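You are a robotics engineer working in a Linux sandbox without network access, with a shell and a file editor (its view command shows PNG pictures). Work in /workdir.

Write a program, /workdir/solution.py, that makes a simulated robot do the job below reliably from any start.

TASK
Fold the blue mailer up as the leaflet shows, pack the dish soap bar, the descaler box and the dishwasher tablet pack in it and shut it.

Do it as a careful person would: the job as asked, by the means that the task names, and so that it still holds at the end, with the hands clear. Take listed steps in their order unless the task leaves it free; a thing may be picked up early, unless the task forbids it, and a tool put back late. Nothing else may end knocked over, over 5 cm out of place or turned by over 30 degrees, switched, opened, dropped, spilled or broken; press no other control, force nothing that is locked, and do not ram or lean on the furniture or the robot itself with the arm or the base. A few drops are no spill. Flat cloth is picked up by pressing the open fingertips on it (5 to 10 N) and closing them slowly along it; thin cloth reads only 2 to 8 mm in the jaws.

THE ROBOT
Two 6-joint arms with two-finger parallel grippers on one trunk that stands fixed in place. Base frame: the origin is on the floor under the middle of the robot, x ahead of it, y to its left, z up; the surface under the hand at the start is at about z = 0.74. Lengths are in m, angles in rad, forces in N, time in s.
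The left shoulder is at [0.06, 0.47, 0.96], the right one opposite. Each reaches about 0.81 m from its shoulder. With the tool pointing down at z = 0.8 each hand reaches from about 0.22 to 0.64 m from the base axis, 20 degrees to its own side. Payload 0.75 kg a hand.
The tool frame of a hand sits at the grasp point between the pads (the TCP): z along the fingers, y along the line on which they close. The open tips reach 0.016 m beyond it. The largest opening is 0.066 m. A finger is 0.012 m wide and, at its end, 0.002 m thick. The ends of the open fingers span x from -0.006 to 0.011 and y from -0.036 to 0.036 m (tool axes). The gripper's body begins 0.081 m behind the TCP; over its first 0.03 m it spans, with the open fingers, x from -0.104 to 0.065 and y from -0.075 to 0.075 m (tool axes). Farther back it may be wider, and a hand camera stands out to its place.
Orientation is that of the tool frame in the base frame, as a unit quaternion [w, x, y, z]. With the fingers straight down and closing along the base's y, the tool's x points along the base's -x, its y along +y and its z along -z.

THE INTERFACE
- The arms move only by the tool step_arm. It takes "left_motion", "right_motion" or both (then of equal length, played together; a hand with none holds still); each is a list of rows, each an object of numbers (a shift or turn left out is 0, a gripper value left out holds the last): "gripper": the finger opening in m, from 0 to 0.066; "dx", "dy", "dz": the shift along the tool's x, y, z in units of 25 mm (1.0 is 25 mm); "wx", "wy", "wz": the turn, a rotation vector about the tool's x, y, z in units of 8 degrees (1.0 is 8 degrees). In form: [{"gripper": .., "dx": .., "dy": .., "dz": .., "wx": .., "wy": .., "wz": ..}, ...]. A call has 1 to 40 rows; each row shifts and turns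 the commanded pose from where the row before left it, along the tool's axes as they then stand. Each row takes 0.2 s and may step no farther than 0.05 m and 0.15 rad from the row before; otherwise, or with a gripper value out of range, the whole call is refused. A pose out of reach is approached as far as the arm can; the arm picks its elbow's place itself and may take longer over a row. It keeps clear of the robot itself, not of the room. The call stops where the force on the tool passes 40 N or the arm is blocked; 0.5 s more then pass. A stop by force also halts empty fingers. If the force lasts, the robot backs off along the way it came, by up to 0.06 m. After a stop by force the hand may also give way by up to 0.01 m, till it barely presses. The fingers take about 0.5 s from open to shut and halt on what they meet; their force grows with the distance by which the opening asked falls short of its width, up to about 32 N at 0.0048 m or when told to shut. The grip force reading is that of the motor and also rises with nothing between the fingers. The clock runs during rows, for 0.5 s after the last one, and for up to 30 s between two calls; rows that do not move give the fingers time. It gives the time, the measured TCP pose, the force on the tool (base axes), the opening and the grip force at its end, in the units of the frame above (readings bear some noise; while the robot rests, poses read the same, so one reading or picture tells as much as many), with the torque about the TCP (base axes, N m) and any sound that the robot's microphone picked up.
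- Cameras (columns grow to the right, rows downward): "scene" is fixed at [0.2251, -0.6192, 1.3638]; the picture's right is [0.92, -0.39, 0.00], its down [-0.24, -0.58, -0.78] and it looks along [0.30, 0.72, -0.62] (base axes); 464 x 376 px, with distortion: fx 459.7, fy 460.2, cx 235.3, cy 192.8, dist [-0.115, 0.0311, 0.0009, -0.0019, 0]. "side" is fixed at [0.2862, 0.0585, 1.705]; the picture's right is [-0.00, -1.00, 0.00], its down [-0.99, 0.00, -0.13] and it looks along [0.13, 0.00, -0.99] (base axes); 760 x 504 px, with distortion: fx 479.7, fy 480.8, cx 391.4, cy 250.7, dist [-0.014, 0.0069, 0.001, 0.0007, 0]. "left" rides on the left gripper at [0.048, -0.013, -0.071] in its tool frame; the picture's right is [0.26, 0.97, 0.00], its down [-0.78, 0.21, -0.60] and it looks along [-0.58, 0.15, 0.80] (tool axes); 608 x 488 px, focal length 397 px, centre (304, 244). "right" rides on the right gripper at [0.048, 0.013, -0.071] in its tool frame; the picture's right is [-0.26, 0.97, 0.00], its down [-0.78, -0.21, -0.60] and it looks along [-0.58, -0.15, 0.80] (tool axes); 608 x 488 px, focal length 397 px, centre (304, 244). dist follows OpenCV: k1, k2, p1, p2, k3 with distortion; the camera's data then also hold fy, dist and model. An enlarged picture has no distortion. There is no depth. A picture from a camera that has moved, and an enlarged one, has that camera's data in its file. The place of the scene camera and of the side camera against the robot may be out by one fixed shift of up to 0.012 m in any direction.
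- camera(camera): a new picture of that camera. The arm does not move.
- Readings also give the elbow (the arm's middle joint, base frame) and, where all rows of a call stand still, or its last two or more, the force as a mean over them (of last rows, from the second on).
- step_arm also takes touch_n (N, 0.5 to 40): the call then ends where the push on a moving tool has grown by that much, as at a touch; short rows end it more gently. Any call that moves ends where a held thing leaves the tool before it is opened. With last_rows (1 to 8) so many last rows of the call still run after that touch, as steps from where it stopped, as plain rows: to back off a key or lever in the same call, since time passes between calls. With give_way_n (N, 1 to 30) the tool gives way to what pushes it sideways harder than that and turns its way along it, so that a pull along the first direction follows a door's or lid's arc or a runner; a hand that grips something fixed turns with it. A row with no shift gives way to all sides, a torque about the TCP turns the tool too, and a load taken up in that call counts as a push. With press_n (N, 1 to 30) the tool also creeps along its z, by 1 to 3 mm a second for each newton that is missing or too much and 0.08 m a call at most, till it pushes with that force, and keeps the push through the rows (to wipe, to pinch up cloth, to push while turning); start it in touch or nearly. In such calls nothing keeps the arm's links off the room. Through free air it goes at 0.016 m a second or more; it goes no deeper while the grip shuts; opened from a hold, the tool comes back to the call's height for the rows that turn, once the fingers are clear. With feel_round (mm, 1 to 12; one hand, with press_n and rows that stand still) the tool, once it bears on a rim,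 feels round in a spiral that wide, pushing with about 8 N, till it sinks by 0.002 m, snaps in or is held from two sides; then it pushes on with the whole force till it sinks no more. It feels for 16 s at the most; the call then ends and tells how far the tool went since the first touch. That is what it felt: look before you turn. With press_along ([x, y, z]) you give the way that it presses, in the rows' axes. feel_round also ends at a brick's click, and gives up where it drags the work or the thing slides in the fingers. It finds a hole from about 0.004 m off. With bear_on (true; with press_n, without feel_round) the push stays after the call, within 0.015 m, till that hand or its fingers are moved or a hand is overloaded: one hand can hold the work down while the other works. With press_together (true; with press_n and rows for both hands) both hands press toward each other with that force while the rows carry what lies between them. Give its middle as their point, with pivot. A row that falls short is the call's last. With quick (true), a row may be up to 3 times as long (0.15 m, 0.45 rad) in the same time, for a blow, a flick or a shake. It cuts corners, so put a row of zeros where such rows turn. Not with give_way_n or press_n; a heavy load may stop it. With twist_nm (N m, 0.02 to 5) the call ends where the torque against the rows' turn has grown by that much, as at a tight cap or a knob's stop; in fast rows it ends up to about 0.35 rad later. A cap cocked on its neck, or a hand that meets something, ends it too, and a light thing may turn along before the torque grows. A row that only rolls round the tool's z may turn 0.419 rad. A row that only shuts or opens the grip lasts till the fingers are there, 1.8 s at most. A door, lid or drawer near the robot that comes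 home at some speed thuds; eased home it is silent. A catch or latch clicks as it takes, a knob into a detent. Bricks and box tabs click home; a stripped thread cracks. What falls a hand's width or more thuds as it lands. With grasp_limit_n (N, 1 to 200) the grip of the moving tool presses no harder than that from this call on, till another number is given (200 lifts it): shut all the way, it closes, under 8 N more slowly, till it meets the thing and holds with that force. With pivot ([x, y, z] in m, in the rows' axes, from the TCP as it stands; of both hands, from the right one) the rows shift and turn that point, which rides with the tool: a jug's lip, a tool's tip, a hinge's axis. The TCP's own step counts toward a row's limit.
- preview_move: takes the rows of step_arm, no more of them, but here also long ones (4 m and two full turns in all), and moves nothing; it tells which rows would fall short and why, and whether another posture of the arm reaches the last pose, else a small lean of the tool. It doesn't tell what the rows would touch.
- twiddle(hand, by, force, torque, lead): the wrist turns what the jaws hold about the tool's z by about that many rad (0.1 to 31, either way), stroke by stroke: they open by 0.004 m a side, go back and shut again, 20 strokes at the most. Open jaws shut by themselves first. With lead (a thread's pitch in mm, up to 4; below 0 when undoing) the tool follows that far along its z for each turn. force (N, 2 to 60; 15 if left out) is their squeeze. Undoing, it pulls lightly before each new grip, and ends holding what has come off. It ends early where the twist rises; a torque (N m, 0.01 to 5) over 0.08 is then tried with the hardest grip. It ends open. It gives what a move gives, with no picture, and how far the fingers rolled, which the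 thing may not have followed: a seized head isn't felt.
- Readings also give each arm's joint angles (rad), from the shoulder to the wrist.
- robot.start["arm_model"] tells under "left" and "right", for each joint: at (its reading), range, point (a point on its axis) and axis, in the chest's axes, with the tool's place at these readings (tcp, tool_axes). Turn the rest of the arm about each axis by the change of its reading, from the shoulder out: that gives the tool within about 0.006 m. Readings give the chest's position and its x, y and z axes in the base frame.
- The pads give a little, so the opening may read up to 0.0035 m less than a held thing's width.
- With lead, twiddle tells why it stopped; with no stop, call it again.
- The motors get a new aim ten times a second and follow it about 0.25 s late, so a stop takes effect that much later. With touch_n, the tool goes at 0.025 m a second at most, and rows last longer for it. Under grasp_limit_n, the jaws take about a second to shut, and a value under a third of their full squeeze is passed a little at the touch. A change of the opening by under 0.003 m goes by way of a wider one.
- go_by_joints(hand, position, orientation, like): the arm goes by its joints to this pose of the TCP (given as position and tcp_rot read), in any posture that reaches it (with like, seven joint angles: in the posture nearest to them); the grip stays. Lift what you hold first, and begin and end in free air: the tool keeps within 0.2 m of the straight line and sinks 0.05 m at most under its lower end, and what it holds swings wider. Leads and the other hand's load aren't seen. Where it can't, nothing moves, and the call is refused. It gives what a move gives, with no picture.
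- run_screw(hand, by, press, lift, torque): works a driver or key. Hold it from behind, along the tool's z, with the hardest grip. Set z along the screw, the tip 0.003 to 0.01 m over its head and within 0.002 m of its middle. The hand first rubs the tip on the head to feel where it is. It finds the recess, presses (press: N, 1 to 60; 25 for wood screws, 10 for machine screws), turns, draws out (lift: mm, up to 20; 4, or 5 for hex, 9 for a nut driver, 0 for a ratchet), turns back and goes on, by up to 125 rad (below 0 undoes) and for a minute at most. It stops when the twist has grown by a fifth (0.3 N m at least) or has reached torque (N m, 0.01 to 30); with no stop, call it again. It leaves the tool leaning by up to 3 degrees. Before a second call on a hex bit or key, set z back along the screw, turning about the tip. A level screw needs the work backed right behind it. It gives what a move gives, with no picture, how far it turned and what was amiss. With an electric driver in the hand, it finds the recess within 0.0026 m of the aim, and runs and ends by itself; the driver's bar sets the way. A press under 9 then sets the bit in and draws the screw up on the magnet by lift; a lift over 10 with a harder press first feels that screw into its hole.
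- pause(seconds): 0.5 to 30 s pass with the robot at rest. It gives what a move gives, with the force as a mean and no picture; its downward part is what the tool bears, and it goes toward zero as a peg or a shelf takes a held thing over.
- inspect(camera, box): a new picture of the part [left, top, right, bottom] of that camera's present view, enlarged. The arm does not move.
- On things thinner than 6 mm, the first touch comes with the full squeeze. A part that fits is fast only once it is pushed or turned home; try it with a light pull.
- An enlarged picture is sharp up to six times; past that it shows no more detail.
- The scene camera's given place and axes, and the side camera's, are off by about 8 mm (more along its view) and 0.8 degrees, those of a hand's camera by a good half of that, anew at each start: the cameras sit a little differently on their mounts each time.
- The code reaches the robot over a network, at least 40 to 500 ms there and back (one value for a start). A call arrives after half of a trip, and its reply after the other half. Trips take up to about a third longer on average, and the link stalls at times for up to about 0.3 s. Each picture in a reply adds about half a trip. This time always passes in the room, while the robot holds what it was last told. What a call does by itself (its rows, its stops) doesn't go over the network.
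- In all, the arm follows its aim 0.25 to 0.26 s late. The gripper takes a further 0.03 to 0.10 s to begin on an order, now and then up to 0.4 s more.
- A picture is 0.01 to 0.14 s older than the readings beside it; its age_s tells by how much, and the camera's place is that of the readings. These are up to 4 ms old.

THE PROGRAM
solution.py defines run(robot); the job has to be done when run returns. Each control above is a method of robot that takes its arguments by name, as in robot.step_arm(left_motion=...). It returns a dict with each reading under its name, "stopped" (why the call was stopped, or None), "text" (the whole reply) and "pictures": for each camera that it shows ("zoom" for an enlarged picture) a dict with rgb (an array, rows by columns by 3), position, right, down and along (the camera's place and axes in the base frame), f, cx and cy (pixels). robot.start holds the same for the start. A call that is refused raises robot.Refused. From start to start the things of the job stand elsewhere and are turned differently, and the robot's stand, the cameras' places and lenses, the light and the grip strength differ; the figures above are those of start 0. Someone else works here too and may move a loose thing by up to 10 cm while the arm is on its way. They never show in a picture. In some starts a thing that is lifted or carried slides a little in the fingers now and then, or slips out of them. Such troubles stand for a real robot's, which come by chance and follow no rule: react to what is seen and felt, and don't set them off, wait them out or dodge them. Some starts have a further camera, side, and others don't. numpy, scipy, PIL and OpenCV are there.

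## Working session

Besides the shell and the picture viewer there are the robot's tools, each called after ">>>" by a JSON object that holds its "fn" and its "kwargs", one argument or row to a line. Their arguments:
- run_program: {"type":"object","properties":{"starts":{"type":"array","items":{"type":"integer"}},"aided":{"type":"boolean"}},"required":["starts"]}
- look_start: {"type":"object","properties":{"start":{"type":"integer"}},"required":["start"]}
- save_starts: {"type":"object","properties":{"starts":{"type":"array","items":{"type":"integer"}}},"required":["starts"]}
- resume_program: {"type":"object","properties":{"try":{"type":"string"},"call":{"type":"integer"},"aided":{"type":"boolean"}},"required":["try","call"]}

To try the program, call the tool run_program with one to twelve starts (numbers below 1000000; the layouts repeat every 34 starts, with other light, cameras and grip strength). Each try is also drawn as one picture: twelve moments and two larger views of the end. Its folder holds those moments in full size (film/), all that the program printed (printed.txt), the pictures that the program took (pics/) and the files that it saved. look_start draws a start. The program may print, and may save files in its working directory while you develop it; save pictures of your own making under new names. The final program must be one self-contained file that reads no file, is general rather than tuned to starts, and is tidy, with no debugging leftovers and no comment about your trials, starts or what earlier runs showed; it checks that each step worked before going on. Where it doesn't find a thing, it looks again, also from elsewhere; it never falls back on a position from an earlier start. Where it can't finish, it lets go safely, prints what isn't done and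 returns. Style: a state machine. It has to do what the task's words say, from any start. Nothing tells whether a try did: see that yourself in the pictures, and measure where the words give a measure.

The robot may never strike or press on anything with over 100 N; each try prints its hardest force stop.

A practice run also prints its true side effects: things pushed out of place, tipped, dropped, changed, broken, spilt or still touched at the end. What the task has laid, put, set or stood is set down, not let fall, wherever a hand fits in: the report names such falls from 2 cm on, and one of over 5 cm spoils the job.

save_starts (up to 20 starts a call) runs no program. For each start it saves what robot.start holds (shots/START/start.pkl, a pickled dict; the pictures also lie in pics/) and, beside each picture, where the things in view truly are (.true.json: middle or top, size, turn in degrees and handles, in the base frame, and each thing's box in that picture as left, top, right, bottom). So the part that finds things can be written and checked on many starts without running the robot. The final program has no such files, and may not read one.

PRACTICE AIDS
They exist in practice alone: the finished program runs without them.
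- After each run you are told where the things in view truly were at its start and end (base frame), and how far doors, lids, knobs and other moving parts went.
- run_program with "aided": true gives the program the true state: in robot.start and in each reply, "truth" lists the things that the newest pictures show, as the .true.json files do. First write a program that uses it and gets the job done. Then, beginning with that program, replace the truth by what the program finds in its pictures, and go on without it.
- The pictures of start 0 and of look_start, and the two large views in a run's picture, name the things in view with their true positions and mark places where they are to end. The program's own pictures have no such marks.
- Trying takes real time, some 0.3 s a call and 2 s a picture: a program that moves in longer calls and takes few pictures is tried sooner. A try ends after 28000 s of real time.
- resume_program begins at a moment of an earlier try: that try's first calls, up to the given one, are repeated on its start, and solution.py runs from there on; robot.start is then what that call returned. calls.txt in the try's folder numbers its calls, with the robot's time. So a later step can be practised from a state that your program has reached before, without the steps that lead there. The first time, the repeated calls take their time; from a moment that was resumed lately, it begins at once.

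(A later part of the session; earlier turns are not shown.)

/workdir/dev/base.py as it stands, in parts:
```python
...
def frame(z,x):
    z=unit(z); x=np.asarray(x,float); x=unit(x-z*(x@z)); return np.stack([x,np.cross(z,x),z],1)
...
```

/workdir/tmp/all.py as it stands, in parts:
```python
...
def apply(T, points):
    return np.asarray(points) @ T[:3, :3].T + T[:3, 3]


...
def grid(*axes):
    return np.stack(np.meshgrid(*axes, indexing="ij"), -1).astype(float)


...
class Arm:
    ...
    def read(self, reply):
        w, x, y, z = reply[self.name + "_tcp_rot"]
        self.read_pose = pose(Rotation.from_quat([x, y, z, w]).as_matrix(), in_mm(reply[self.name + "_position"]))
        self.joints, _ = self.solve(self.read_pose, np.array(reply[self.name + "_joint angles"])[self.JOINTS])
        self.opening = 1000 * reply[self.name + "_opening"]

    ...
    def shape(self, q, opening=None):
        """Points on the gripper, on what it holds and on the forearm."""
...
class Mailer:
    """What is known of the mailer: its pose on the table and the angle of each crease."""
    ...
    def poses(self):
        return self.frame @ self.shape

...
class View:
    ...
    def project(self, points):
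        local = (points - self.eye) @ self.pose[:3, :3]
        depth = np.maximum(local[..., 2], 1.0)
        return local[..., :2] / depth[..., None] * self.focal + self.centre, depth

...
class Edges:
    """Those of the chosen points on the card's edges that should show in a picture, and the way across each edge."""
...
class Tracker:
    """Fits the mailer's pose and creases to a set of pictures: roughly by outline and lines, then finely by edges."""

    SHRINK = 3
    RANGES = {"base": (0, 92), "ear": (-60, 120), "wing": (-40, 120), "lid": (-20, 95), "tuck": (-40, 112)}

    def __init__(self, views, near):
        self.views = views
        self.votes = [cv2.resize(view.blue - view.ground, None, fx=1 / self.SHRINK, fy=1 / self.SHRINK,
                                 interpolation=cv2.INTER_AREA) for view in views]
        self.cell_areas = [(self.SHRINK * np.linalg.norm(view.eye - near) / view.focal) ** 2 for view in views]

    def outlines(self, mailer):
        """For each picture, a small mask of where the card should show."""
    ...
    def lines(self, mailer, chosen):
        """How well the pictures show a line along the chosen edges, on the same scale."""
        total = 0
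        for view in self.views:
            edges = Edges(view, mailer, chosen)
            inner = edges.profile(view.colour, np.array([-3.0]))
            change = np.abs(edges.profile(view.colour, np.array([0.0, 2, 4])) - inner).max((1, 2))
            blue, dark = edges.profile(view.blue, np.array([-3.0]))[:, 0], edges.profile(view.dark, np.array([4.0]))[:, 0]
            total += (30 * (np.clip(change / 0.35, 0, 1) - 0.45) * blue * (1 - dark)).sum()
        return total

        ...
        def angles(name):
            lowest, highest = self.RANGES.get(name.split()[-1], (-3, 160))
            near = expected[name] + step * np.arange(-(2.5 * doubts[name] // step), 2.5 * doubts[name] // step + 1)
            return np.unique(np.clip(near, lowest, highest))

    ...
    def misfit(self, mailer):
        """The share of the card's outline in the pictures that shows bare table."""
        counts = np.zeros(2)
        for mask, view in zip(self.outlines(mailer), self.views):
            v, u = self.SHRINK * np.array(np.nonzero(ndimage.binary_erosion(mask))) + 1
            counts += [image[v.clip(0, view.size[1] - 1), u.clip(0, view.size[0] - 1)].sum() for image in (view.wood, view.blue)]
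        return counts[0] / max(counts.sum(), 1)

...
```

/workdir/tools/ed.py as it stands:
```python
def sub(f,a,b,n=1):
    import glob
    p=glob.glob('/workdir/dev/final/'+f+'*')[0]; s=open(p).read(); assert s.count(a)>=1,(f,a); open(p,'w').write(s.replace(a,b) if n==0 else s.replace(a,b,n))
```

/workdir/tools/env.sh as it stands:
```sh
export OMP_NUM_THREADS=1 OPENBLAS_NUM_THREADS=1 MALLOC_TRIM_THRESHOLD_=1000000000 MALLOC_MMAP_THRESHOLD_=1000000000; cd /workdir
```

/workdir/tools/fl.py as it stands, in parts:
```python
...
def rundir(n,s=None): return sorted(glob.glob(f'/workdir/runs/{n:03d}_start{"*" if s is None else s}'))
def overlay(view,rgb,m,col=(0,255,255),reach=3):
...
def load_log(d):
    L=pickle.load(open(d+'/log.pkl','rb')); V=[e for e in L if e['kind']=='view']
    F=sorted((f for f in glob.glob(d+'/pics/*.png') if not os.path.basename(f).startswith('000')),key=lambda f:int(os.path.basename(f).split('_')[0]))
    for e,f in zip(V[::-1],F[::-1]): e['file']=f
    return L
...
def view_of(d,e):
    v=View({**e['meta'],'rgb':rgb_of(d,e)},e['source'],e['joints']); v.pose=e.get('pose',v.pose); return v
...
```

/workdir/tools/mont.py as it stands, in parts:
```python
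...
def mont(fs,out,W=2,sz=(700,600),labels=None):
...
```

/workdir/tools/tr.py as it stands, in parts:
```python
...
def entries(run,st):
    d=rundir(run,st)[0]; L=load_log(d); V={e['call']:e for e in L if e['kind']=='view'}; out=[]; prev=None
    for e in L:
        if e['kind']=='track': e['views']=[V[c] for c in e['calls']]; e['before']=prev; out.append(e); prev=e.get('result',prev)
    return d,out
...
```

View /workdir/tmp/a.png

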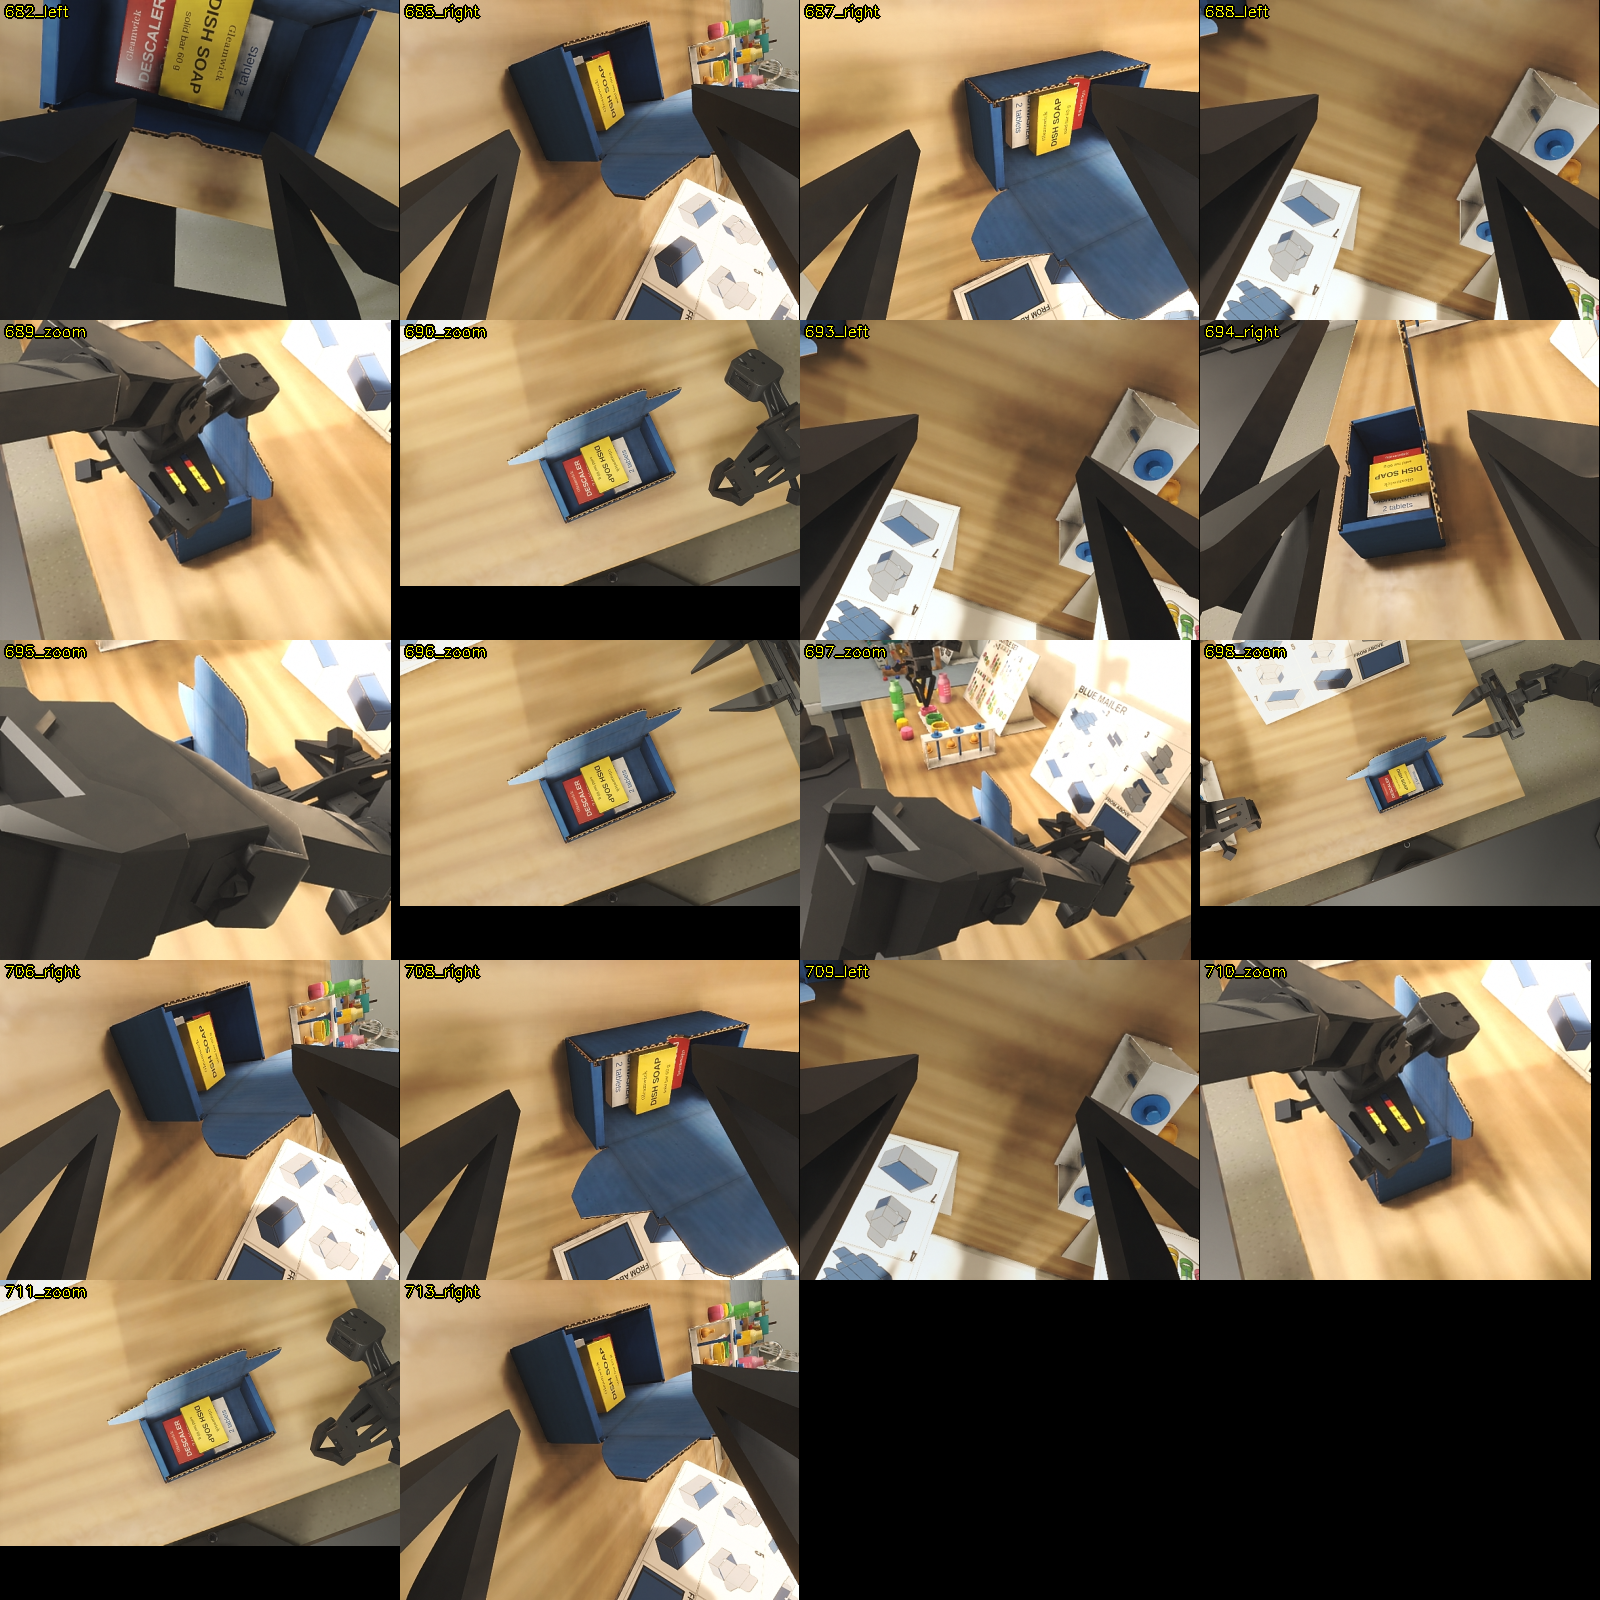

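```bash
cd /workdir; . tools/env.sh; for s in 173 147 150 152 154; do echo $s $(ls runs/074_start$s/pics | wc -l) $(stat -c %y runs/074_start$s/states.txt | cut -c12-19) $(tail -n 1 runs/074_start$s/states.txt | cut -c1-100) "|" $(head -c 200 runs/074_start$s/printed.txt); done; cat dev/final/40_view.py; grep -v "park\|draw" tmp/mall.txt | tail -n 12 | cut -c1-150
```

```text
173 98 05:06:11 calibrate #110 |
147 104 05:05:54 calibrate #103 |
150 90 05:06:08 calibrate #78 |
152 84 05:06:10 calibrate #73 |
154 44 05:06:10 lay blank straight #30 [slide 0 0 0 0 0 0 0.89] | lay the blank straight: the left hand did not get hold of the dish soap bar
# ---------------------------------------------------------------- pictures

def camera_pose(picture):
    axes = Rotation.from_matrix(np.stack([picture["right"], picture["down"], picture["along"]], 1)).as_matrix()
    return pose(axes, in_mm(picture["position"]))


def sample(image, pixels):
    shape = pixels.shape[:-1] + image.shape[2:]
    if pixels.size == 0:
        return np.zeros(shape)
    flat = np.float32(pixels).reshape(len(pixels), -1, 2)
    return cv2.remap(image, flat[..., 0], flat[..., 1], cv2.INTER_LINEAR, borderValue=0).reshape(shape)


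class View:
    """A picture with its camera, and its pixels sorted by colour against that of the table's wood."""

    def __init__(self, picture, source, joints=None):
        self.source, self.joints = source, joints
        self.pose = self.given_pose = camera_pose(picture)
        self.focal, self.centre = picture["f"], np.array([picture["cx"], picture["cy"]]) - 0.5
        rgb = picture["rgb"]
        if picture.get("dist") is not None:
            def matrix(fy):
                return np.array([[self.focal, 0, self.centre[0]], [0, fy, self.centre[1]], [0, 0, 1]])
            rgb = cv2.undistort(rgb, matrix(picture.get("fy", self.focal)), np.array(picture["dist"], float), None,
                                matrix(self.focal))
        self.size = np.array(rgb.shape[1::-1])
        red, green, blue = cv2.split(cv2.GaussianBlur(np.float32(rgb), (0, 0), 0.7) + 8)
        self.contrast = blue - red
        self.colour = np.log(cv2.GaussianBlur(cv2.merge([red + 12, blue]), (0, 0), 0.8))
        blueness, greenness, light = np.log(blue / red), np.log(green / red), (red + green + blue) / 3
        warm = (blueness < -0.12) & (greenness > -0.4) & (red > 70)
        middle, _ = self.project(grid(np.arange(300, 540, 3), np.arange(-310, 230, 3), [0]).reshape(-1, 3))
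        u, v = np.int32(middle[self.contains(middle)]).T
        if warm[v, u].sum() > 100:
            wood = v[warm[v, u]], u[warm[v, u]]
        else:
            wood = blueness <= np.percentile(blueness, 15)
        self.blueness, greenness = blueness - np.median(blueness[wood]), greenness - np.median(greenness[wood])
        self.tint = greenness - 0.3 * self.blueness
        self.light = light / np.median(light[wood])
        self.neutral = 0.9 * np.clip(-np.median(blueness[wood]), 0.33, 0.65)
        self.blue = np.float32((self.blueness > self.neutral + 0.28) & (greenness > 0.25))
        self.wood = np.float32((self.blueness < 0.5 * self.neutral) & (np.abs(self.tint) < 0.05) & (self.light > 0.3))
        self.ground = np.float32((self.blueness < 0.25) & (self.light > 0.25)
                                 | (self.blueness < self.neutral + 0.15) & (self.light > 0.85))
        self.dark = (1 - self.blue) * (1 - self.ground)

    @property
    def eye(self):
        return self.pose[:3, 3]

    def project(self, points):
        local = (points - self.eye) @ self.pose[:3, :3]
        depth = np.maximum(local[..., 2], 1.0)
        return local[..., :2] / depth[..., None] * self.focal + self.centre, depth

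    def rays(self, pixels):
        return np.c_[(pixels - self.centre) / self.focal, np.ones(len(pixels))] @ self.pose[:3, :3].T

    def contains(self, pixels, margin=3):
        return ((pixels > margin) & (pixels < self.size - 1 - margin)).all(-1)

    def seen_at(self, image, points):
        return sample(image, self.project(points)[0])


def best_match(evidence, centre, span, height, shapes, cell, ring):
    """The place at which a flat shape ({yaw: outlines}) best fits the evidence.

    The evidence is a function of points: +1 on the thing, -1 beside it. Gives the pose, and how well the thing and a
    ring round it agree.
    """
    size = max(np.linalg.norm(outline, axis=1).max() for outlines in shapes.values() for outline in outlines)
    radius = int((size + ring) / cell) + 1
    xs, ys = (c + cell * np.arange(-radius - s // cell, radius + s // cell + 1) for c, s in zip(centre, span))
    seen = np.float32(evidence(grid(xs, ys, [height])[:, :, 0]))
    best = (-np.inf, None, 0, 0)
    for yaw, outlines in shapes.items():
        inside = np.zeros((2 * radius + 1,) * 2, np.uint8)
        for outline in outlines:
            cv2.fillPoly(inside, [np.int32((outline[:, ::-1] / cell + radius) * 16)], 1, shift=4)
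        around = cv2.dilate(inside, cv2.getStructuringElement(cv2.MORPH_ELLIPSE, (2 * int(ring / cell) + 1,) * 2)) - inside
        scores = cv2.matchTemplate(seen, np.float32(inside / inside.sum() - 0.6 * around / around.sum()), cv2.TM_CCORR)
        i, j = np.unravel_index(scores.argmax(), scores.shape)
        if scores[i, j] > best[0]:
            patch = seen[i:i + 2 * radius + 1, j:j + 2 * radius + 1]
            best = (scores[i, j], on_table(xs[i + radius], ys[j + radius], yaw), patch[inside > 0].mean(),
                    -patch[around > 0].mean())
    return best[1:]


def turned(outlines, yaws):
    return {yaw: [outline @ turn(Z, yaw)[:2, :2].T for outline in outlines] for yaw in yaws}


def card_evidence(views):
    def evidence(points):
        votes = np.array([view.seen_at(view.blue - view.wood, points) for view in views])
        return votes.sum(0) / np.maximum(np.abs(votes).sum(0), 1)
    return evidence


class Edges:
    """Those of the chosen points on the card's edges that should show in a picture, and the way across each edge."""

    def __init__(self, view, mailer, chosen=slice(None)):
        T = mailer.poses()[EDGE_PANEL[chosen]]
        face = T[:, :3, 2] * np.sign(((view.eye - T[:, :3, 3]) * T[:, :3, 2]).sum(1))[:, None]
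        points = np.einsum("nij,nj->ni", T[:, :3, :2], EDGE_POINT[chosen]) + T[:, :3, 3] + face * CARD / 2
        outward = np.einsum("nij,nj->ni", T[:, :3, :2], EDGE_NORMAL[chosen])
        pixels, depth = view.project(points)
        sight = (points - view.eye) / np.linalg.norm(points - view.eye, axis=1)[:, None]
        across = np.cross(sight, np.cross(outward, face))
        across *= np.sign((across * outward).sum(1))[:, None] / (np.linalg.norm(across, axis=1)[:, None] + 1e-9)
        normal = across @ view.pose[:3, :2]
        scale = depth / view.focal * (np.linalg.norm(normal, axis=1) + 1e-9)
        normal /= np.linalg.norm(normal, axis=1)[:, None] + 1e-9
        use = np.flatnonzero(view.contains(pixels) & (depth > 40) & ((sight * face).sum(1) < -0.15))
        shows = np.abs(mailer.first_hit(view.eye, points[use] - 1.5 * outward[use] - view.eye) - 1) * depth[use] < 1.5
        behind = (mailer.first_hit(view.eye, points[use] + 3.5 * across[use] - view.eye) - 1) * depth[use]
        cut_width = (EDGE_IS_CUT[chosen] * -(sight * outward).sum(1) * CARD / scale)[use]
        keep = shows & ((behind > 8) | (cut_width > 2))
        self.on_ground = (np.isinf(behind) | (cut_width > 3))[keep]
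        self.points, self.panels, self.across, self.pixels, self.normal, self.mm_per_pixel = (
            values[use[keep]] for values in (points, EDGE_PANEL[chosen], across, pixels, normal, scale))

    def profile(self, image, offsets):
        """An image's values at offsets (pixels) across each edge."""
        return sample(image, self.pixels[:, None] + offsets[:, None] * self.normal[:, None])


def match_edges(view, mailer, reach):
    """Pair the card's edges that should show with the nearest change from blue to ground, within reach mm.

    Gives the points, their panels, the direction in space in which each was measured, and by how many mm it is off.
    """
    edges = Edges(view, mailer)
    span = np.clip(reach / np.median(edges.mm_per_pixel), 3, 70) if len(edges.points) else 3
    offsets, width = np.linspace(-span, span, 49), max(1.0, span / 24)

    def profile(image, lead):
        return edges.profile(image, offsets + lead * width)

    step = profile(view.contrast, -1) - profile(view.contrast, 1)
    peak = step >= ndimage.maximum_filter1d(step, 2 * int(2.5 * width * 24 / span) + 1, axis=1)
    beyond = np.maximum(profile(view.ground, 2.5), profile(view.ground, 5))
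    valid = peak & (step > 10) & (profile(view.blue, -2.5) > 0.5) & (beyond > 0.5)
    valid[:, [0, -1]] = False
    misses = offsets[np.where(valid, np.abs(offsets), np.inf).argmin(1)] * edges.mm_per_pixel
    found = valid.any(1) & edges.on_ground
    return edges.points[found], edges.panels[found], edges.across[found], misses[found]


def robust_weights(misses, reach):
    return 1 / (1 + (misses / max(reach / 4, 0.5)) ** 2)


start 29 [372. -28.   0.] front 160 right -400 rack 350.0
    [375 -10   0] [375 -10   0] [365   0   0] [365   0   0] [365   0   0] [365   0   0] [375  10   0] cal 29 calls 412 pics 274 t 1206 cpu 24
start 30 [360. -86.  17.] front 175 right -450 rack 265.0
    [375 -70   0] [365 -60   0] [375 -70   0] [375 -70   0] [355 -30   0] [375 -70   0] [415 -30 -10] cal 27 calls 417 pics 275 t 1220 cpu 25
     pack the soap bar pick_up plate 4
start 31 [397.  31.  -9.] front 290 right -395 rack 560.0
    [385 -10   0] [385 -10   0] [385 -50   0] [385 -50   0] [385   0   0] [385 -50   0] [385  10   0] cal 31 calls 406 pics 275 t 1186 cpu 23
start 32 [349. -10. -30.] front 180 right -395 rack 350.0
    [375 -20   0] [375 -20   0] [375 -10 -10] [355   0   0] [355   0   0] [375 -10 -10] [375  10   0] cal 29 calls 380 pics 261 t 1114 cpu 27
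     pack the descaler box pick_up rack 8
start 33 [398. -27.  34.] front 240 right -390 rack 350.0
    [375 -10   0] [375 -10   0] [365   0   0] [365   0   0] [365   0   0] [365   0   0] [375  10   0] cal 29 calls 381 pics 259 t 1111 cpu 33
```

```bash
cd /workdir; cat dev/final/50_calibration.py dev/final/60_room.py; python3 -c "
import cv2,glob
print({cv2.imread(f).shape for f in sorted(glob.glob('runs/074_start155/pics/*.png'))[:120]})"
```

```text
# ---------------------------------------------------------------- calibration on the flat blank

def find_blank(views):
    """The flat blank's pose, to within the error of the cameras."""
    frame, inside, _ = best_match(card_evidence(views), (390, 0), (220, 320), CARD, turned(OUTLINES, range(-90, 91, 4)), 5, 25)
    return frame if inside > 0.45 else None


def sight_blank(view, frame):
    """The camera's pose against the flat blank and how sharply that is known, or None if too little of it shows."""
    x, y, yaw = place_of(frame)
    shapes = turned(OUTLINES, yaw + np.arange(-10, 11, 2))
    seeming, inside, _ = best_match(card_evidence([view]), (x, y), (48, 48), CARD, shapes, 3, 20)
    if inside < 0.1:
        return None
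    blank, given = Mailer(seeming), view.pose
    prior = np.diag(1 / np.r_[[10] * 3, [0.06] * 3] ** 2)
    for reach in (14, 10, 7, 5, 3, 2, 1.5, 1.5):
        points, _, across, misses = match_edges(view, blank, reach)
        J = -np.hstack([across, np.cross(points - view.eye, across)])
        weighted = J.T * robust_weights(misses, reach)
        information = weighted @ J
        step = np.linalg.solve(information + prior, weighted @ misses - prior @ difference(given, view.pose))
        view.pose = displaced(view.pose, step)
    relative, view.pose = inverse(seeming) @ view.pose, given
    if (np.abs(misses) < 1).sum() < 50 or np.median(np.abs(misses)) > 0.6:
        return None
    spread = np.linalg.inv(information + prior / 100) + np.diag(np.r_[[0.35] * 3, [0.0014] * 3] ** 2)
    return relative, np.linalg.cholesky(np.linalg.inv(spread)).T


def calibrate(arms, views, frame):
    """Fit the arms' errors, the cameras' places and the blank's pose to all sightings of the blank.

    Sets the arms and the views; gives the blank's pose and how many sightings of each camera agree with it.
    """
    sightings = [(view, *sighting) for view in views if (sighting := sight_blank(view, frame))]
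    by_name = {arm.name: arm for arm in arms.values()}
    given = {name: arm.given_camera for name, arm in by_name.items()}
    given |= {view.source: view.given_pose for view in views if view.joints is None}
    hand, fixed = [5] * 3 + [0.006] * 3, [6] * 3 + [0.01] * 3
    spread = np.r_[[40, 40, 10], np.tile([0.017, 0.005, 0.005, 0.045, 0.03, 0.05, 6, 2.5, 1, 0.005, 0.006, 1e-6], 2),
                   hand, hand, fixed * (len(given) - 2)]
    upright = {name: arm.posture(pose(axes_from(-Z, -X), [350, 0, 100])) + arm.offsets for name, arm in by_name.items()}

    def unpack(values):
        values = values * spread
        errors = {name: (row[:6], shift(*arm.points[1]) @ displaced(np.eye(4), row[6:]) @ shift(*-arm.points[1]))
                  for (name, arm), row in zip(by_name.items(), values[3:27].reshape(2, 12))}
        cameras = {name: displaced(T, step) for (name, T), step in zip(given.items(), values[27:].reshape(-1, 6))}
        return on_table(*(place_of(frame) + values[:3])), errors, cameras

    def tool(name, joints, errors):
        offsets, base = errors[name]
        return base @ by_name[name].chain(joints + offsets)[0]

    def eye(view, errors, cameras):
        return cameras[view.source] if view.joints is None else tool(view.source, view.joints, errors) @ cameras[view.source]

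    def residuals(values):
        blank, errors, cameras = unpack(values)
        seen = [sharpness @ difference(blank @ relative, eye(view, errors, cameras)) for view, relative, sharpness in sightings]
        misread = [(tool(name, q, errors) - by_name[name].chain(q)[0])[:3, 3] / 3.5 for name, q in upright.items()]
        return np.concatenate(seen + misread + [values])

    values = np.zeros(len(spread))
    for _ in range(3):
        now, step = residuals(values), 0 * values
        J = np.array([residuals(values + nudge) - now for nudge in 0.01 * np.eye(len(values))]).T / 0.01
        for scale in (100, 30, 15, 8, 5, 4, 4):
            misfits = np.linalg.norm((now + J @ step)[:6 * len(sightings)].reshape(-1, 6), axis=1)
            weighted = J.T * np.r_[np.repeat(1 / (1 + (misfits / scale) ** 2), 6), np.ones(len(now) - 6 * len(misfits))]
            step = -np.linalg.solve(weighted @ J, weighted @ now)
        values = values + step
    blank, errors, cameras = unpack(values)
    for name, arm in by_name.items():
        (arm.offsets, arm.base), arm.camera = errors[name], cameras[name]
    for view in views:
        view.pose = eye(view, errors, cameras)
    agreeing = [view.source for (view, _, _), misfit in zip(sightings, misfits) if misfit < 7]
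    return blank, {name: agreeing.count(name) for name in given}
# ---------------------------------------------------------------- the room

class Room:
    """The table's edges, and a map of what stands round the work place: the robot's stand, the rack, the leaflet."""

    CELL = 5
    XS, YS, ZS = np.arange(100, 801, CELL), np.arange(-560, 561, CELL), np.arange(0, 301, CELL)
    CELLS = grid(XS, YS, [0])[:, :, 0]
    STAND_EDGE, STAND_HEIGHT, RACK_HEIGHT, LEAFLET_SLOPE = 180, 88, 112, 2

    def __init__(self):
        self.front, self.right, self.rack = self.XS[0], self.YS[0], self.YS[-1]
        self.set_heights(np.zeros(self.CELLS.shape[:2]))

    def find_edges(self, views, blank):
        """The table ends at a straight line beyond which all is greyer than the wood."""
        def step(points, outward):
            total = 0
            for view in views:
                beyond = points + 5 * outward
                greyer = view.seen_at(view.blueness, beyond) - view.seen_at(view.blueness, points - 5 * outward)
                floor = (view.seen_at(view.light, beyond) > 0.3) & (view.seen_at(view.blue, beyond) == 0)
                total += view.seen_at(view.wood, points - 5 * outward) * floor * np.clip(greyer - 0.04, 0, 0.15)
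            return total

        x, y = blank[:2, 3]
        self.front = self.XS[(step(self.CELLS, -X).sum(1) * (self.XS < x - 40)).argmax()]
        self.right = self.YS[(step(self.CELLS, -Y).sum(0) * (self.YS < y - 150)).argmax()]

    def on_table(self, points, margin=0):
        return (points[..., 0] > self.front + margin) & (points[..., 1] > self.right + margin)

    def find_obstacles(self, views, loose):
        """Whatever hides the wood and is not one of the loose things (given as points) is in the way."""
        wood = sum(view.seen_at(view.wood, self.CELLS) for view in views)
        other = sum(view.seen_at((1 - view.wood) * (view.light > 0.6), self.CELLS) for view in views)
        taken = cKDTree(loose[:, :2]).query(self.CELLS[..., :2])[0] < 14
        blocked = self.on_table(self.CELLS, 10) & ~taken & (wood < np.maximum(other, 0.5))
        blocked &= ndimage.binary_opening(blocked, np.ones((5, 5)), border_value=1)
        beside = blocked & (np.abs(self.CELLS[..., 0] - 420) < 100) & (self.CELLS[..., 1] > 180)
        self.rack = self.CELLS[beside, 1].min(initial=self.YS[-1])
        heights = self.LEAFLET_SLOPE * self.CELL * np.cumsum(blocked, axis=0) * blocked
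        self.set_heights(np.where(self.YS > self.rack - 15, self.RACK_HEIGHT * blocked, heights))

    def set_heights(self, heights):
        self.heights = heights
        solid = self.ZS < np.where(self.XS[:, None] <= self.STAND_EDGE, self.STAND_HEIGHT, heights)[..., None]
        self.distance = np.int16(self.CELL * (ndimage.distance_transform_edt(~solid) - ndimage.distance_transform_edt(solid)))

    def clearance(self, points):
        cells = np.rint((points - [self.XS[0], self.YS[0], 0]) / self.CELL).astype(int)
        cells = np.clip(cells, 0, np.array(self.distance.shape) - 1)
        return self.distance[tuple(cells.T)].min() - self.CELL / 2


{(380, 464, 3), (488, 608, 3), (504, 760, 3), (376, 464, 3), (505, 760, 3)}
```

```bash
cd /workdir; . tools/env.sh; cat > tmp/e1.py <<'EOF'
exec(open('/workdir/tools/ed.py').read())
sub('40','''    flat = np.float32(pixels).reshape(len(pixels), -1, 2)
    return cv2.remap(image, flat''','''    image, flat = np.asarray(image, np.float32), np.float32(pixels).reshape(len(pixels), -1, 2)
    return cv2.remap(image, flat''')
sub('40','''        self.size = np.array(rgb.shape[1::-1])
''','''        self.rgb, self.size = rgb, np.array(rgb.shape[1::-1])
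''')
sub('40','''        self.contrast = blue - red
        self.colour = np.log(cv2.GaussianBlur(cv2.merge([red + 12, blue]), (0, 0), 0.8))
''','')
sub('40','''        self.blueness, greenness = blueness - np.median(blueness[wood]), greenness - np.median(greenness[wood])
        self.tint = greenness - 0.3 * self.blueness
        self.light = light / np.median(light[wood])
        self.neutral = 0.9 * np.clip(-np.median(blueness[wood]), 0.33, 0.65)
        self.blue = np.float32((self.blueness > self.neutral + 0.28) & (greenness > 0.25))
        self.wood = np.float32((self.blueness < 0.5 * self.neutral) & (np.abs(self.tint) < 0.05) & (self.light > 0.3))
        self.ground = np.float32((self.blueness < 0.25) & (self.light > 0.25)
                                 | (self.blueness < self.neutral + 0.15) & (self.light > 0.85))
        self.dark = (1 - self.blue) * (1 - self.ground)
''','''        self.neutral = 0.9 * np.clip(-np.median(blueness[wood]), 0.33, 0.65)
        blueness, greenness = blueness - np.median(blueness[wood]), greenness - np.median(greenness[wood])
        tint, light = greenness - 0.3 * blueness, light / np.median(light[wood])
        self.blue = np.int8((blueness > self.neutral + 0.28) & (greenness > 0.25))
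        self.wood = np.int8((blueness < 0.5 * self.neutral) & (np.abs(tint) < 0.05) & (light > 0.3))
        self.ground = np.int8((blueness < 0.25) & (light > 0.25) | (blueness < self.neutral + 0.15) & (light > 0.85))
        self.contrast, self.blueness, self.tint, self.light = np.float16([blue - red, blueness, tint, light])
''')
sub('52','''        self.votes = [cv2.resize(view.blue - view.ground, None, fx=1 / self.SHRINK, fy=1 / self.SHRINK,
                                 interpolation=cv2.INTER_AREA) for view in views]
''','''        self.votes = [cv2.resize(np.float32(view.blue - view.ground), None, fx=1 / self.SHRINK, fy=1 / self.SHRINK,
                                 interpolation=cv2.INTER_AREA) for view in views]
        self.layers = [np.dstack([np.log(cv2.GaussianBlur(view.rgb[..., ::2] + np.float32([20, 8]), (0, 0), 1.06)),
                                  view.blue, 1 - view.blue - view.ground]) for view in views]
''')
sub('52','''        for view in self.views:
            edges = Edges(view, mailer, chosen)
            inner = edges.profile(view.colour, np.array([-3.0]))
            change = np.abs(edges.profile(view.colour, np.array([0.0, 2, 4])) - inner).max((1, 2))
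            blue, dark = edges.profile(view.blue, np.array([-3.0]))[:, 0], edges.profile(view.dark, np.array([4.0]))[:, 0]
''','''        for view, layers in zip(self.views, self.layers):
            profile = Edges(view, mailer, chosen).profile(layers, np.array([-3.0, 0, 2, 4]))
            change = np.abs(profile[:, 1:, :2] - profile[:, :1, :2]).max((1, 2))
            blue, dark = profile[:, 0, 2], profile[:, 3, 3]
''')
sub('52','''        """The share of the card's outline in the pictures that shows bare table."""
        counts = np.zeros(2)
        for mask, view in zip(self.outlines(mailer), self.views):
''','''        """The share of the card's outline in the pictures that shows bare table; what a box may hold is left out."""
        counts = np.zeros(2)
        for mask, view in zip(self.outlines(mailer), self.views):
            pixels, depth = view.project(apply(mailer.poses()[0], self.CONTENTS))
            if mailer.angles["left inner"] > 60 and depth.min() > 10:
                mask = cv2.fillConvexPoly(np.uint8(mask), cv2.convexHull(np.int32(pixels / self.SHRINK)), 0)
''')
sub('52','''    SHRINK = 3
''','''    SHRINK = 3
    CONTENTS = grid([-40, 40], [-52, 52], [0, 38]).reshape(-1, 3)
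''')
EOF
python3 tmp/e1.py; cat > tmp/q.py <<'EOF'
exec(open('/workdir/tools/tr.py').read().split("if __name__")[0])
for run,sts in eval(sys.argv[1]):
  for st in sts:
    d,E=entries(run,st); out=[]
    for e in E:
        views=[view_of(d,v) for v in e['views']]; m=Mailer(*e['result']) if 'result' in e else Mailer(e['frame'],e['angles'])
        out.append((round(Tracker(views,m.frame[:3,3]).misfit(m),2),e['calls'][-1],e['state'][:14]))
    print(st,len(out),[(float(a),b,c) for a,b,c in sorted(out)[::-1][:3]],flush=True)
EOF
python3 tmp/q.py "[(73,[139,141,145,146,148,163,138,140,142])]" > tmp/o1.txt 2>&1 & python3 tmp/q.py "[(73,[143]),(74,[149,151,153,155,156,157,158])]" > tmp/o2.txt 2>&1; wait; cat tmp/o1.txt tmp/o2.txt | head -c 3000; python3 tools/tr.py 73 146 | head -c 2500
```

```text
139 53 [(0.03, 440, 'fold the right'), (0.02, 655, 'lock the left '), (0.02, 643, 'lock the left ')]
141 59 [(0.16, 78, 'lay the blank '), (0.15, 272, 'lift the back '), (0.09, 295, 'lift the back ')]
145 64 [(0.14, 793, 'shut the lid'), (0.06, 783, 'shut the lid'), (0.06, 778, 'fold the tuck ')]
146 61 [(0.12, 305, 'stand the back'), (0.07, 77, 'lay the blank '), (0.06, 81, 'lay the blank ')]
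148 58 [(0.04, 743, 'fold the tuck '), (0.03, 785, 'shut the lid'), (0.03, 759, 'shut the lid')]
163 60 [(0.02, 783, 'shut the lid'), (0.02, 743, 'fold the tuck '), (0.02, 732, 'fold the right')]
138 55 [(0.18, 158, 'lift the front'), (0.17, 205, 'lift the back '), (0.15, 63, 'lay the blank ')]
140 56 [(0.18, 219, 'lift the back '), (0.17, 742, 'shut the lid'), (0.1, 258, 'lift the back ')]
142 55 [(0.13, 615, 'fold the left '), (0.12, 204, 'lift the back '), (0.1, 303, 'stand the fron')]
143 63 [(0.05, 779, 'fold the tuck '), (0.04, 768, 'fold the right'), (0.04, 746, 'fold the right')]
149 60 [(0.14, 256, 'lift the back '), (0.07, 775, 'fold the right'), (0.07, 751, 'fold the right')]
151 55 [(0.08, 207, 'lift the front'), (0.07, 249, 'lift the back '), (0.05, 671, 'fold the right')]
153 60 [(0.04, 733, 'fold the right'), (0.03, 808, 'shut the lid'), (0.03, 755, 'fold the right')]
155 53 [(0.2, 638, 'fold the left '), (0.2, 67, 'lay the blank '), (0.19, 692, 'fold the left ')]
156 54 [(0.04, 670, 'fold the right'), (0.03, 744, 'shut the lid'), (0.03, 703, 'fold the tuck ')]
157 52 [(0.06, 667, 'fold the right'), (0.05, 658, 'fold the left '), (0.05, 518, 'raise the left')]
158 54 [(0.04, 686, 'fold the tuck '), (0.03, 732, 'shut the lid'), (0.03, 675, 'fold the right')]
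146 288 stand the back drag:1698 3 [-5.6 -0.2 -0.2] mf0.012 0.6s ba29/29
146 340 stand the back stand_back_w 3 [-0.5  0.2  0.3] mf0.005 0.8s rbe-6/10
146 408 stand the fron stand_front_ 3 [-0.7  0.7  0. ] mf0.005 0.4s fr142/127
146 766 shut the lid shut:2203 5 [-0.8 -0.5 -0.4] mf0.019 0.3s lt81/95 li98/84
146 61 rms [0.9 0.6 0.3] mean [-0.4 -0.  -0.1]
```

```bash
cd /workdir; . tools/env.sh; cat > tools/it.py <<'EOF'
"""it.py RUN START A B: item truth per picture"""
exec(open('/workdir/tools/fl.py').read())
d=rundir(int(sys.argv[1]),sys.argv[2])[0]; a,b=int(sys.argv[3]),int(sys.argv[4]); last={}; fs=[]
for e in load_log(d):
    if e['kind']=='view' and e['call']<=b:
        if e['call']>=a and ('sight' in e['where'] or 'pick' in e['where'] or 'bring_over' in e['where'] or 'all' in sys.argv): fs.append(e['file'])
        for t in e['truth'] or []:
            if t['name'].startswith(('dish','desc')):
                v=np.r_[np.array(t['centre'])*1000,t['yaw'],t['tilt']].round()
                if e['call']>=a and np.abs(v-last.get(t['name'],0)).max()>3: print(e['call'],e['where'].split('/')[-1],t['name'][:9],v)
                last[t['name']]=v
mont(fs[:12],'/workdir/tmp/a.png',4,(400,320))
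EOF
python3 tools/it.py 74 151 30 100 | head -c 1500; awk '$1>=30 && $1<=42' runs/074_start151/moves.txt | cut -c1-150;  python3 tools/it.py 74 157 30 140 | head -c 2500;  awk '$1>=44 && $1<=66' runs/074_start157/moves.txt | cut -c1-200
```

```text
43 recover:1590 descaler  [316. 213. 748.  71.   0.]
64 bring_over:2075 descaler  [329. 269. 793.  30.   1.]
72 sight_item:1997 descaler  [330. 267. 748.  29.   0.]
80 bring_over:2075 dish soap [616. 178. 791.  -1.   1.]
88 drag:1707 dish soap [616. 178. 749.  -1.   0.]
31 62s get_over:2045 | L -169 229 105 e 2 -2 -0 r0.5 F -3 3 0 g66 | R 189 -203 256 e 1 -0 -1 r0.4 F -1 -1 -0 g66 | 
33 63s pick_up:2057 | L -166 225 32 e -1 1 0 r0.4 F 0 -0 2 g66 | R 189 -203 256 e 1 -0 -1 r0.4 F -1 -0 -1 g66 | 
34 64s pick_up:2059 | L -166 226 19 e 3 -4 14 r0.5 F -5 -0 30 g66 | R 189 -203 256 e 1 -0 -1 r0.4 F -0 -0 -1 g66 | 
35 66s pick_up:2060 | L -166 225 19 e 3 -6 14 r0.9 F -7 2 27 g0 | R 190 -203 256 e 2 -0 -1 r0.4 F -1 0 0 g66 | 
36 67s recover:1582 | L -156 234 21 e 13 4 16 r2.7 F 3 -1 22 g65 | R 190 -203 256 e 2 -0 -1 r0.4 F -0 -1 0 g66 | 
37 69s recover:1582 | L -164 222 74 e 0 -0 0 r0.3 F 1 1 -1 g66 | R 190 -203 256 e 2 -0 -1 r0.4 F -1 -0 -1 g66 | 
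38 70s recover:1582 | L -164 222 75 e 1 -0 1 r0.2 F -0 -1 -2 g66 | R 190 -202 256 e 2 1 -0 r0.2 F -1 -0 -2 g66 | 
39 71s recover:1582 | L -163 222 75 e 1 -0 1 r0.3 F 1 0 -2 g66 | R 194 -209 326 e 1 -0 0 r0.3 F -1 0 -2 g66 | 
40 72s recover:1586 | L -163 222 75 e 1 -0 1 r0.3 F 1 -0 -2 g66 | R 189 -207 254 e -0 -1 -0 r0.2 F 0 1 1 g66 | 
41 77s recover:1586 | L -221 303 254 e -1 -1 -0 r0.2 F 4 -2 -0 g66 | R 189 -207 252 e -0 -1 -2 r0.2 F -0 0 1 g66 | 
42 80s recover:1590 | L -221 303 254 e -1 -1 -0 r0.1 F 2 -1 1 g66 | R 75 -159 136 e -1 -1 -2 r0.5 F 0 -0 1 g66 | 
40 sight_item:1997 descaler  [567. 195. 748.  52.   0.]
48 bring_over:2075 descaler  [599. 167. 790.   0.   1.]
56 sight_item:1997 descaler  [602. 166. 748.   1.   0.]
44 84s pick_up:2060 | L 89 258 5 e 0 0 -0 r0.4 F -5 3 4 g39 | R 156 -291 256 e 2 0 1 r0.3 F -0 1 -0 g66 | 
46 85s pick_up:2066 | L 89 258 39 e 1 -0 -1 r0.2 F 3 -2 -2 g39 | R 157 -291 256 e 2 0 1 r0.3 F -0 0 0 g66 | 
47 88s bring_over:2071 | L 129 248 46 e -2 0 -4 r0.4 F 6 -4 -2 g39 | R 157 -291 256 e 2 0 0 r0.3 F -0 -0 0 g66 | 
49 89s set_down:2083 | L 128 249 27 e -3 1 -3 r0.5 F -4 2 1 g39 | R 157 -291 256 e 2 0 0 r0.3 F -1 -0 -0 g66 | 
50 90s set_down:2084 | L 131 249 30 e 0 0 -0 r0.1 F -0 1 -2 g39 | R 157 -291 256 e 2 0 0 r0.3 F -1 -0 0 g66 | 
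51 92s set_down:2085 | L 133 248 11 e 2 -0 3 r0.5 F -0 1 2 g39 | R 157 -291 256 e 2 0 0 r0.3 F -0 -0 -0 g66 | 
52 93s set_down:2086 | L 133 248 11 e 2 -1 3 r0.4 F -2 2 1 g47 | R 157 -291 256 e 2 0 0 r0.3 F -0 1 0 g66 | 
53 94s set_down:2088 | L 132 248 31 e 1 -0 1 r0.2 F -0 1 -2 g47 | R 157 -291 256 e 2 0 0 r0.3 F -0 0 0 g66 | 
54 100s put_aside:2108 | L -151 283 256 e 0 1 2 r0.8 F 4 -2 1 g66 | R 157 -291 256 e 2 0 0 r0.4 F -0 -0 -0 g66 | 
55 106s get_over:2045 | L -151 229 105 e 1 -0 0 r0.5 F 0 -0 1 g66 | R 157 -291 256 e 2 0 0 r0.4 F 0 0 -0 g66 | 
57 108s pick_up:2057 | L -157 219 32 e 0 0 0 r0.3 F 2 -0 1 g66 | R 157 -291 256 e 2 0 0 r0.4 F -0 -0 0 g66 | 
58 109s pick_up:2059 | L -155 225 5 e -1 -0 0 r0.2 F -1 -0 2 g66 | R 157 -291 256 e 2 0 0 r0.4 F 0 0 -0 g66 | 
59 111s pick_up:2060 | L -154 226 5 e 0 0 -0 r0.3 F -0 0 6 g45 | R 157 -291 256 e 2 0 0 r0.4 F -2 0 -1 g66 | 
61 112s pick_up:2066 | L -154 227 40 e 0 1 -0 r0.3 F -1 -0 -3 g35 | R 157 -291 256 e 2 0 0 r0.4 F -0 0 0 g66 | 
62 113s bring_over:2071 | L -155 228 42 e -4 -7 -8 r39.9 F -1 1 1 g0 | R 157 -291 256 e 2 0 0 r0.4 F 0 -0 -0 g66 | stopped in row 2 (left hand): the held thing left the tool; the commanded pose is now
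63 114s recover:1582 | L -155 228 42 e 0 -0 0 r0.1 F -1 2 2 g0 | R 157 -291 256 e 0 0 0 r0.0 F -1 0 -1 g66 | 
64 116s recover:1582 | L -154 228 42 e 0 -0 0 r0.1 F -1 1 1 g0 | R 159 -299 324 e -0 -0 -1 r0.4 F -0 -0 -2 g66 | 
65 117s put_back:2099 | L -156 228 42 e -1 -0 0 r0.3 F -2 2 -0 g53 | R 159 -299 325 e -0 -0 -1 r0.4 F -0 -0 -2 g66 | 
66 119s put_back:2099 | L -158 219 110 e 1 -1 -1 r0.3 F -1 -0 -2 g53 | R 159 -299 325 e -0 -0 -0 r0.4 F -0 -0 -1 g66 | 
```

```bash
cd /workdir; . tools/env.sh; cat > tmp/q.py <<'EOF'
exec(open('/workdir/tools/tr.py').read().split("if __name__")[0])
fs=[]
for run,st,c in [(74,155,67),(74,155,638),(73,138,158),(73,140,219),(73,141,78),(73,140,742),(73,145,793),(74,149,256)]:
    d,E=entries(run,st); e=[e for e in E if e['calls'][-1]==c][0]
    views=[view_of(d,v) for v in e['views']]; m=Mailer(*e['result']) if 'result' in e else Mailer(e['frame'],e['angles'])
    t=Tracker(views,m.frame[:3,3]); W=[]
    for v,mask in zip(views,t.outlines(m)):
        big=cv2.resize(np.uint8(ndimage.binary_erosion(mask)),tuple(map(int,v.size)),interpolation=0)>0; W.append(((v.wood>0)&big,(v.blue>0)&big))
    print(st,c,[(v.source,int(w.sum()//100),int(b.sum()//100)) for v,(w,b) in zip(views,W)])
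    i=np.argmax([w.sum() for w,b in W]); im=overlay(views[i],views[i].rgb,m,reach=0); im[W[i][0]&(np.indices(W[i][0].shape).sum(0)%4==0)]=(255,0,255)
    fs.append(f'/workdir/tmp/o{st}_{c}.png'); cv2.imwrite(fs[-1],im)
mont(fs,'/workdir/tmp/a.png',4,(400,320))
EOF
python3 tmp/q.py | head -c 2500
```

```text
155 67 [('right', 0, 12), ('scene', 298, 0), ('side', 12, 1254)]
155 638 [('left', 0, 16), ('right', 22, 147), ('scene', 174, 42), ('side', 10, 229)]
138 158 [('right', 0, 197), ('scene', 0, 566), ('side', 368, 906)]
140 219 [('right', 17, 860), ('scene', 11, 367), ('side', 416, 838)]
141 78 [('scene', 56, 391), ('side', 245, 1105)]
140 742 [('right', 6, 342), ('right', 49, 430), ('left', 219, 1039), ('scene', 46, 71), ('side', 16, 199)]
145 793 [('right', 11, 359), ('right', 48, 413), ('left', 182, 1174), ('scene', 27, 19), ('side', 13, 187)]
149 256 [('right', 1, 903), ('scene', 0, 480), ('side', 379, 916)]
```

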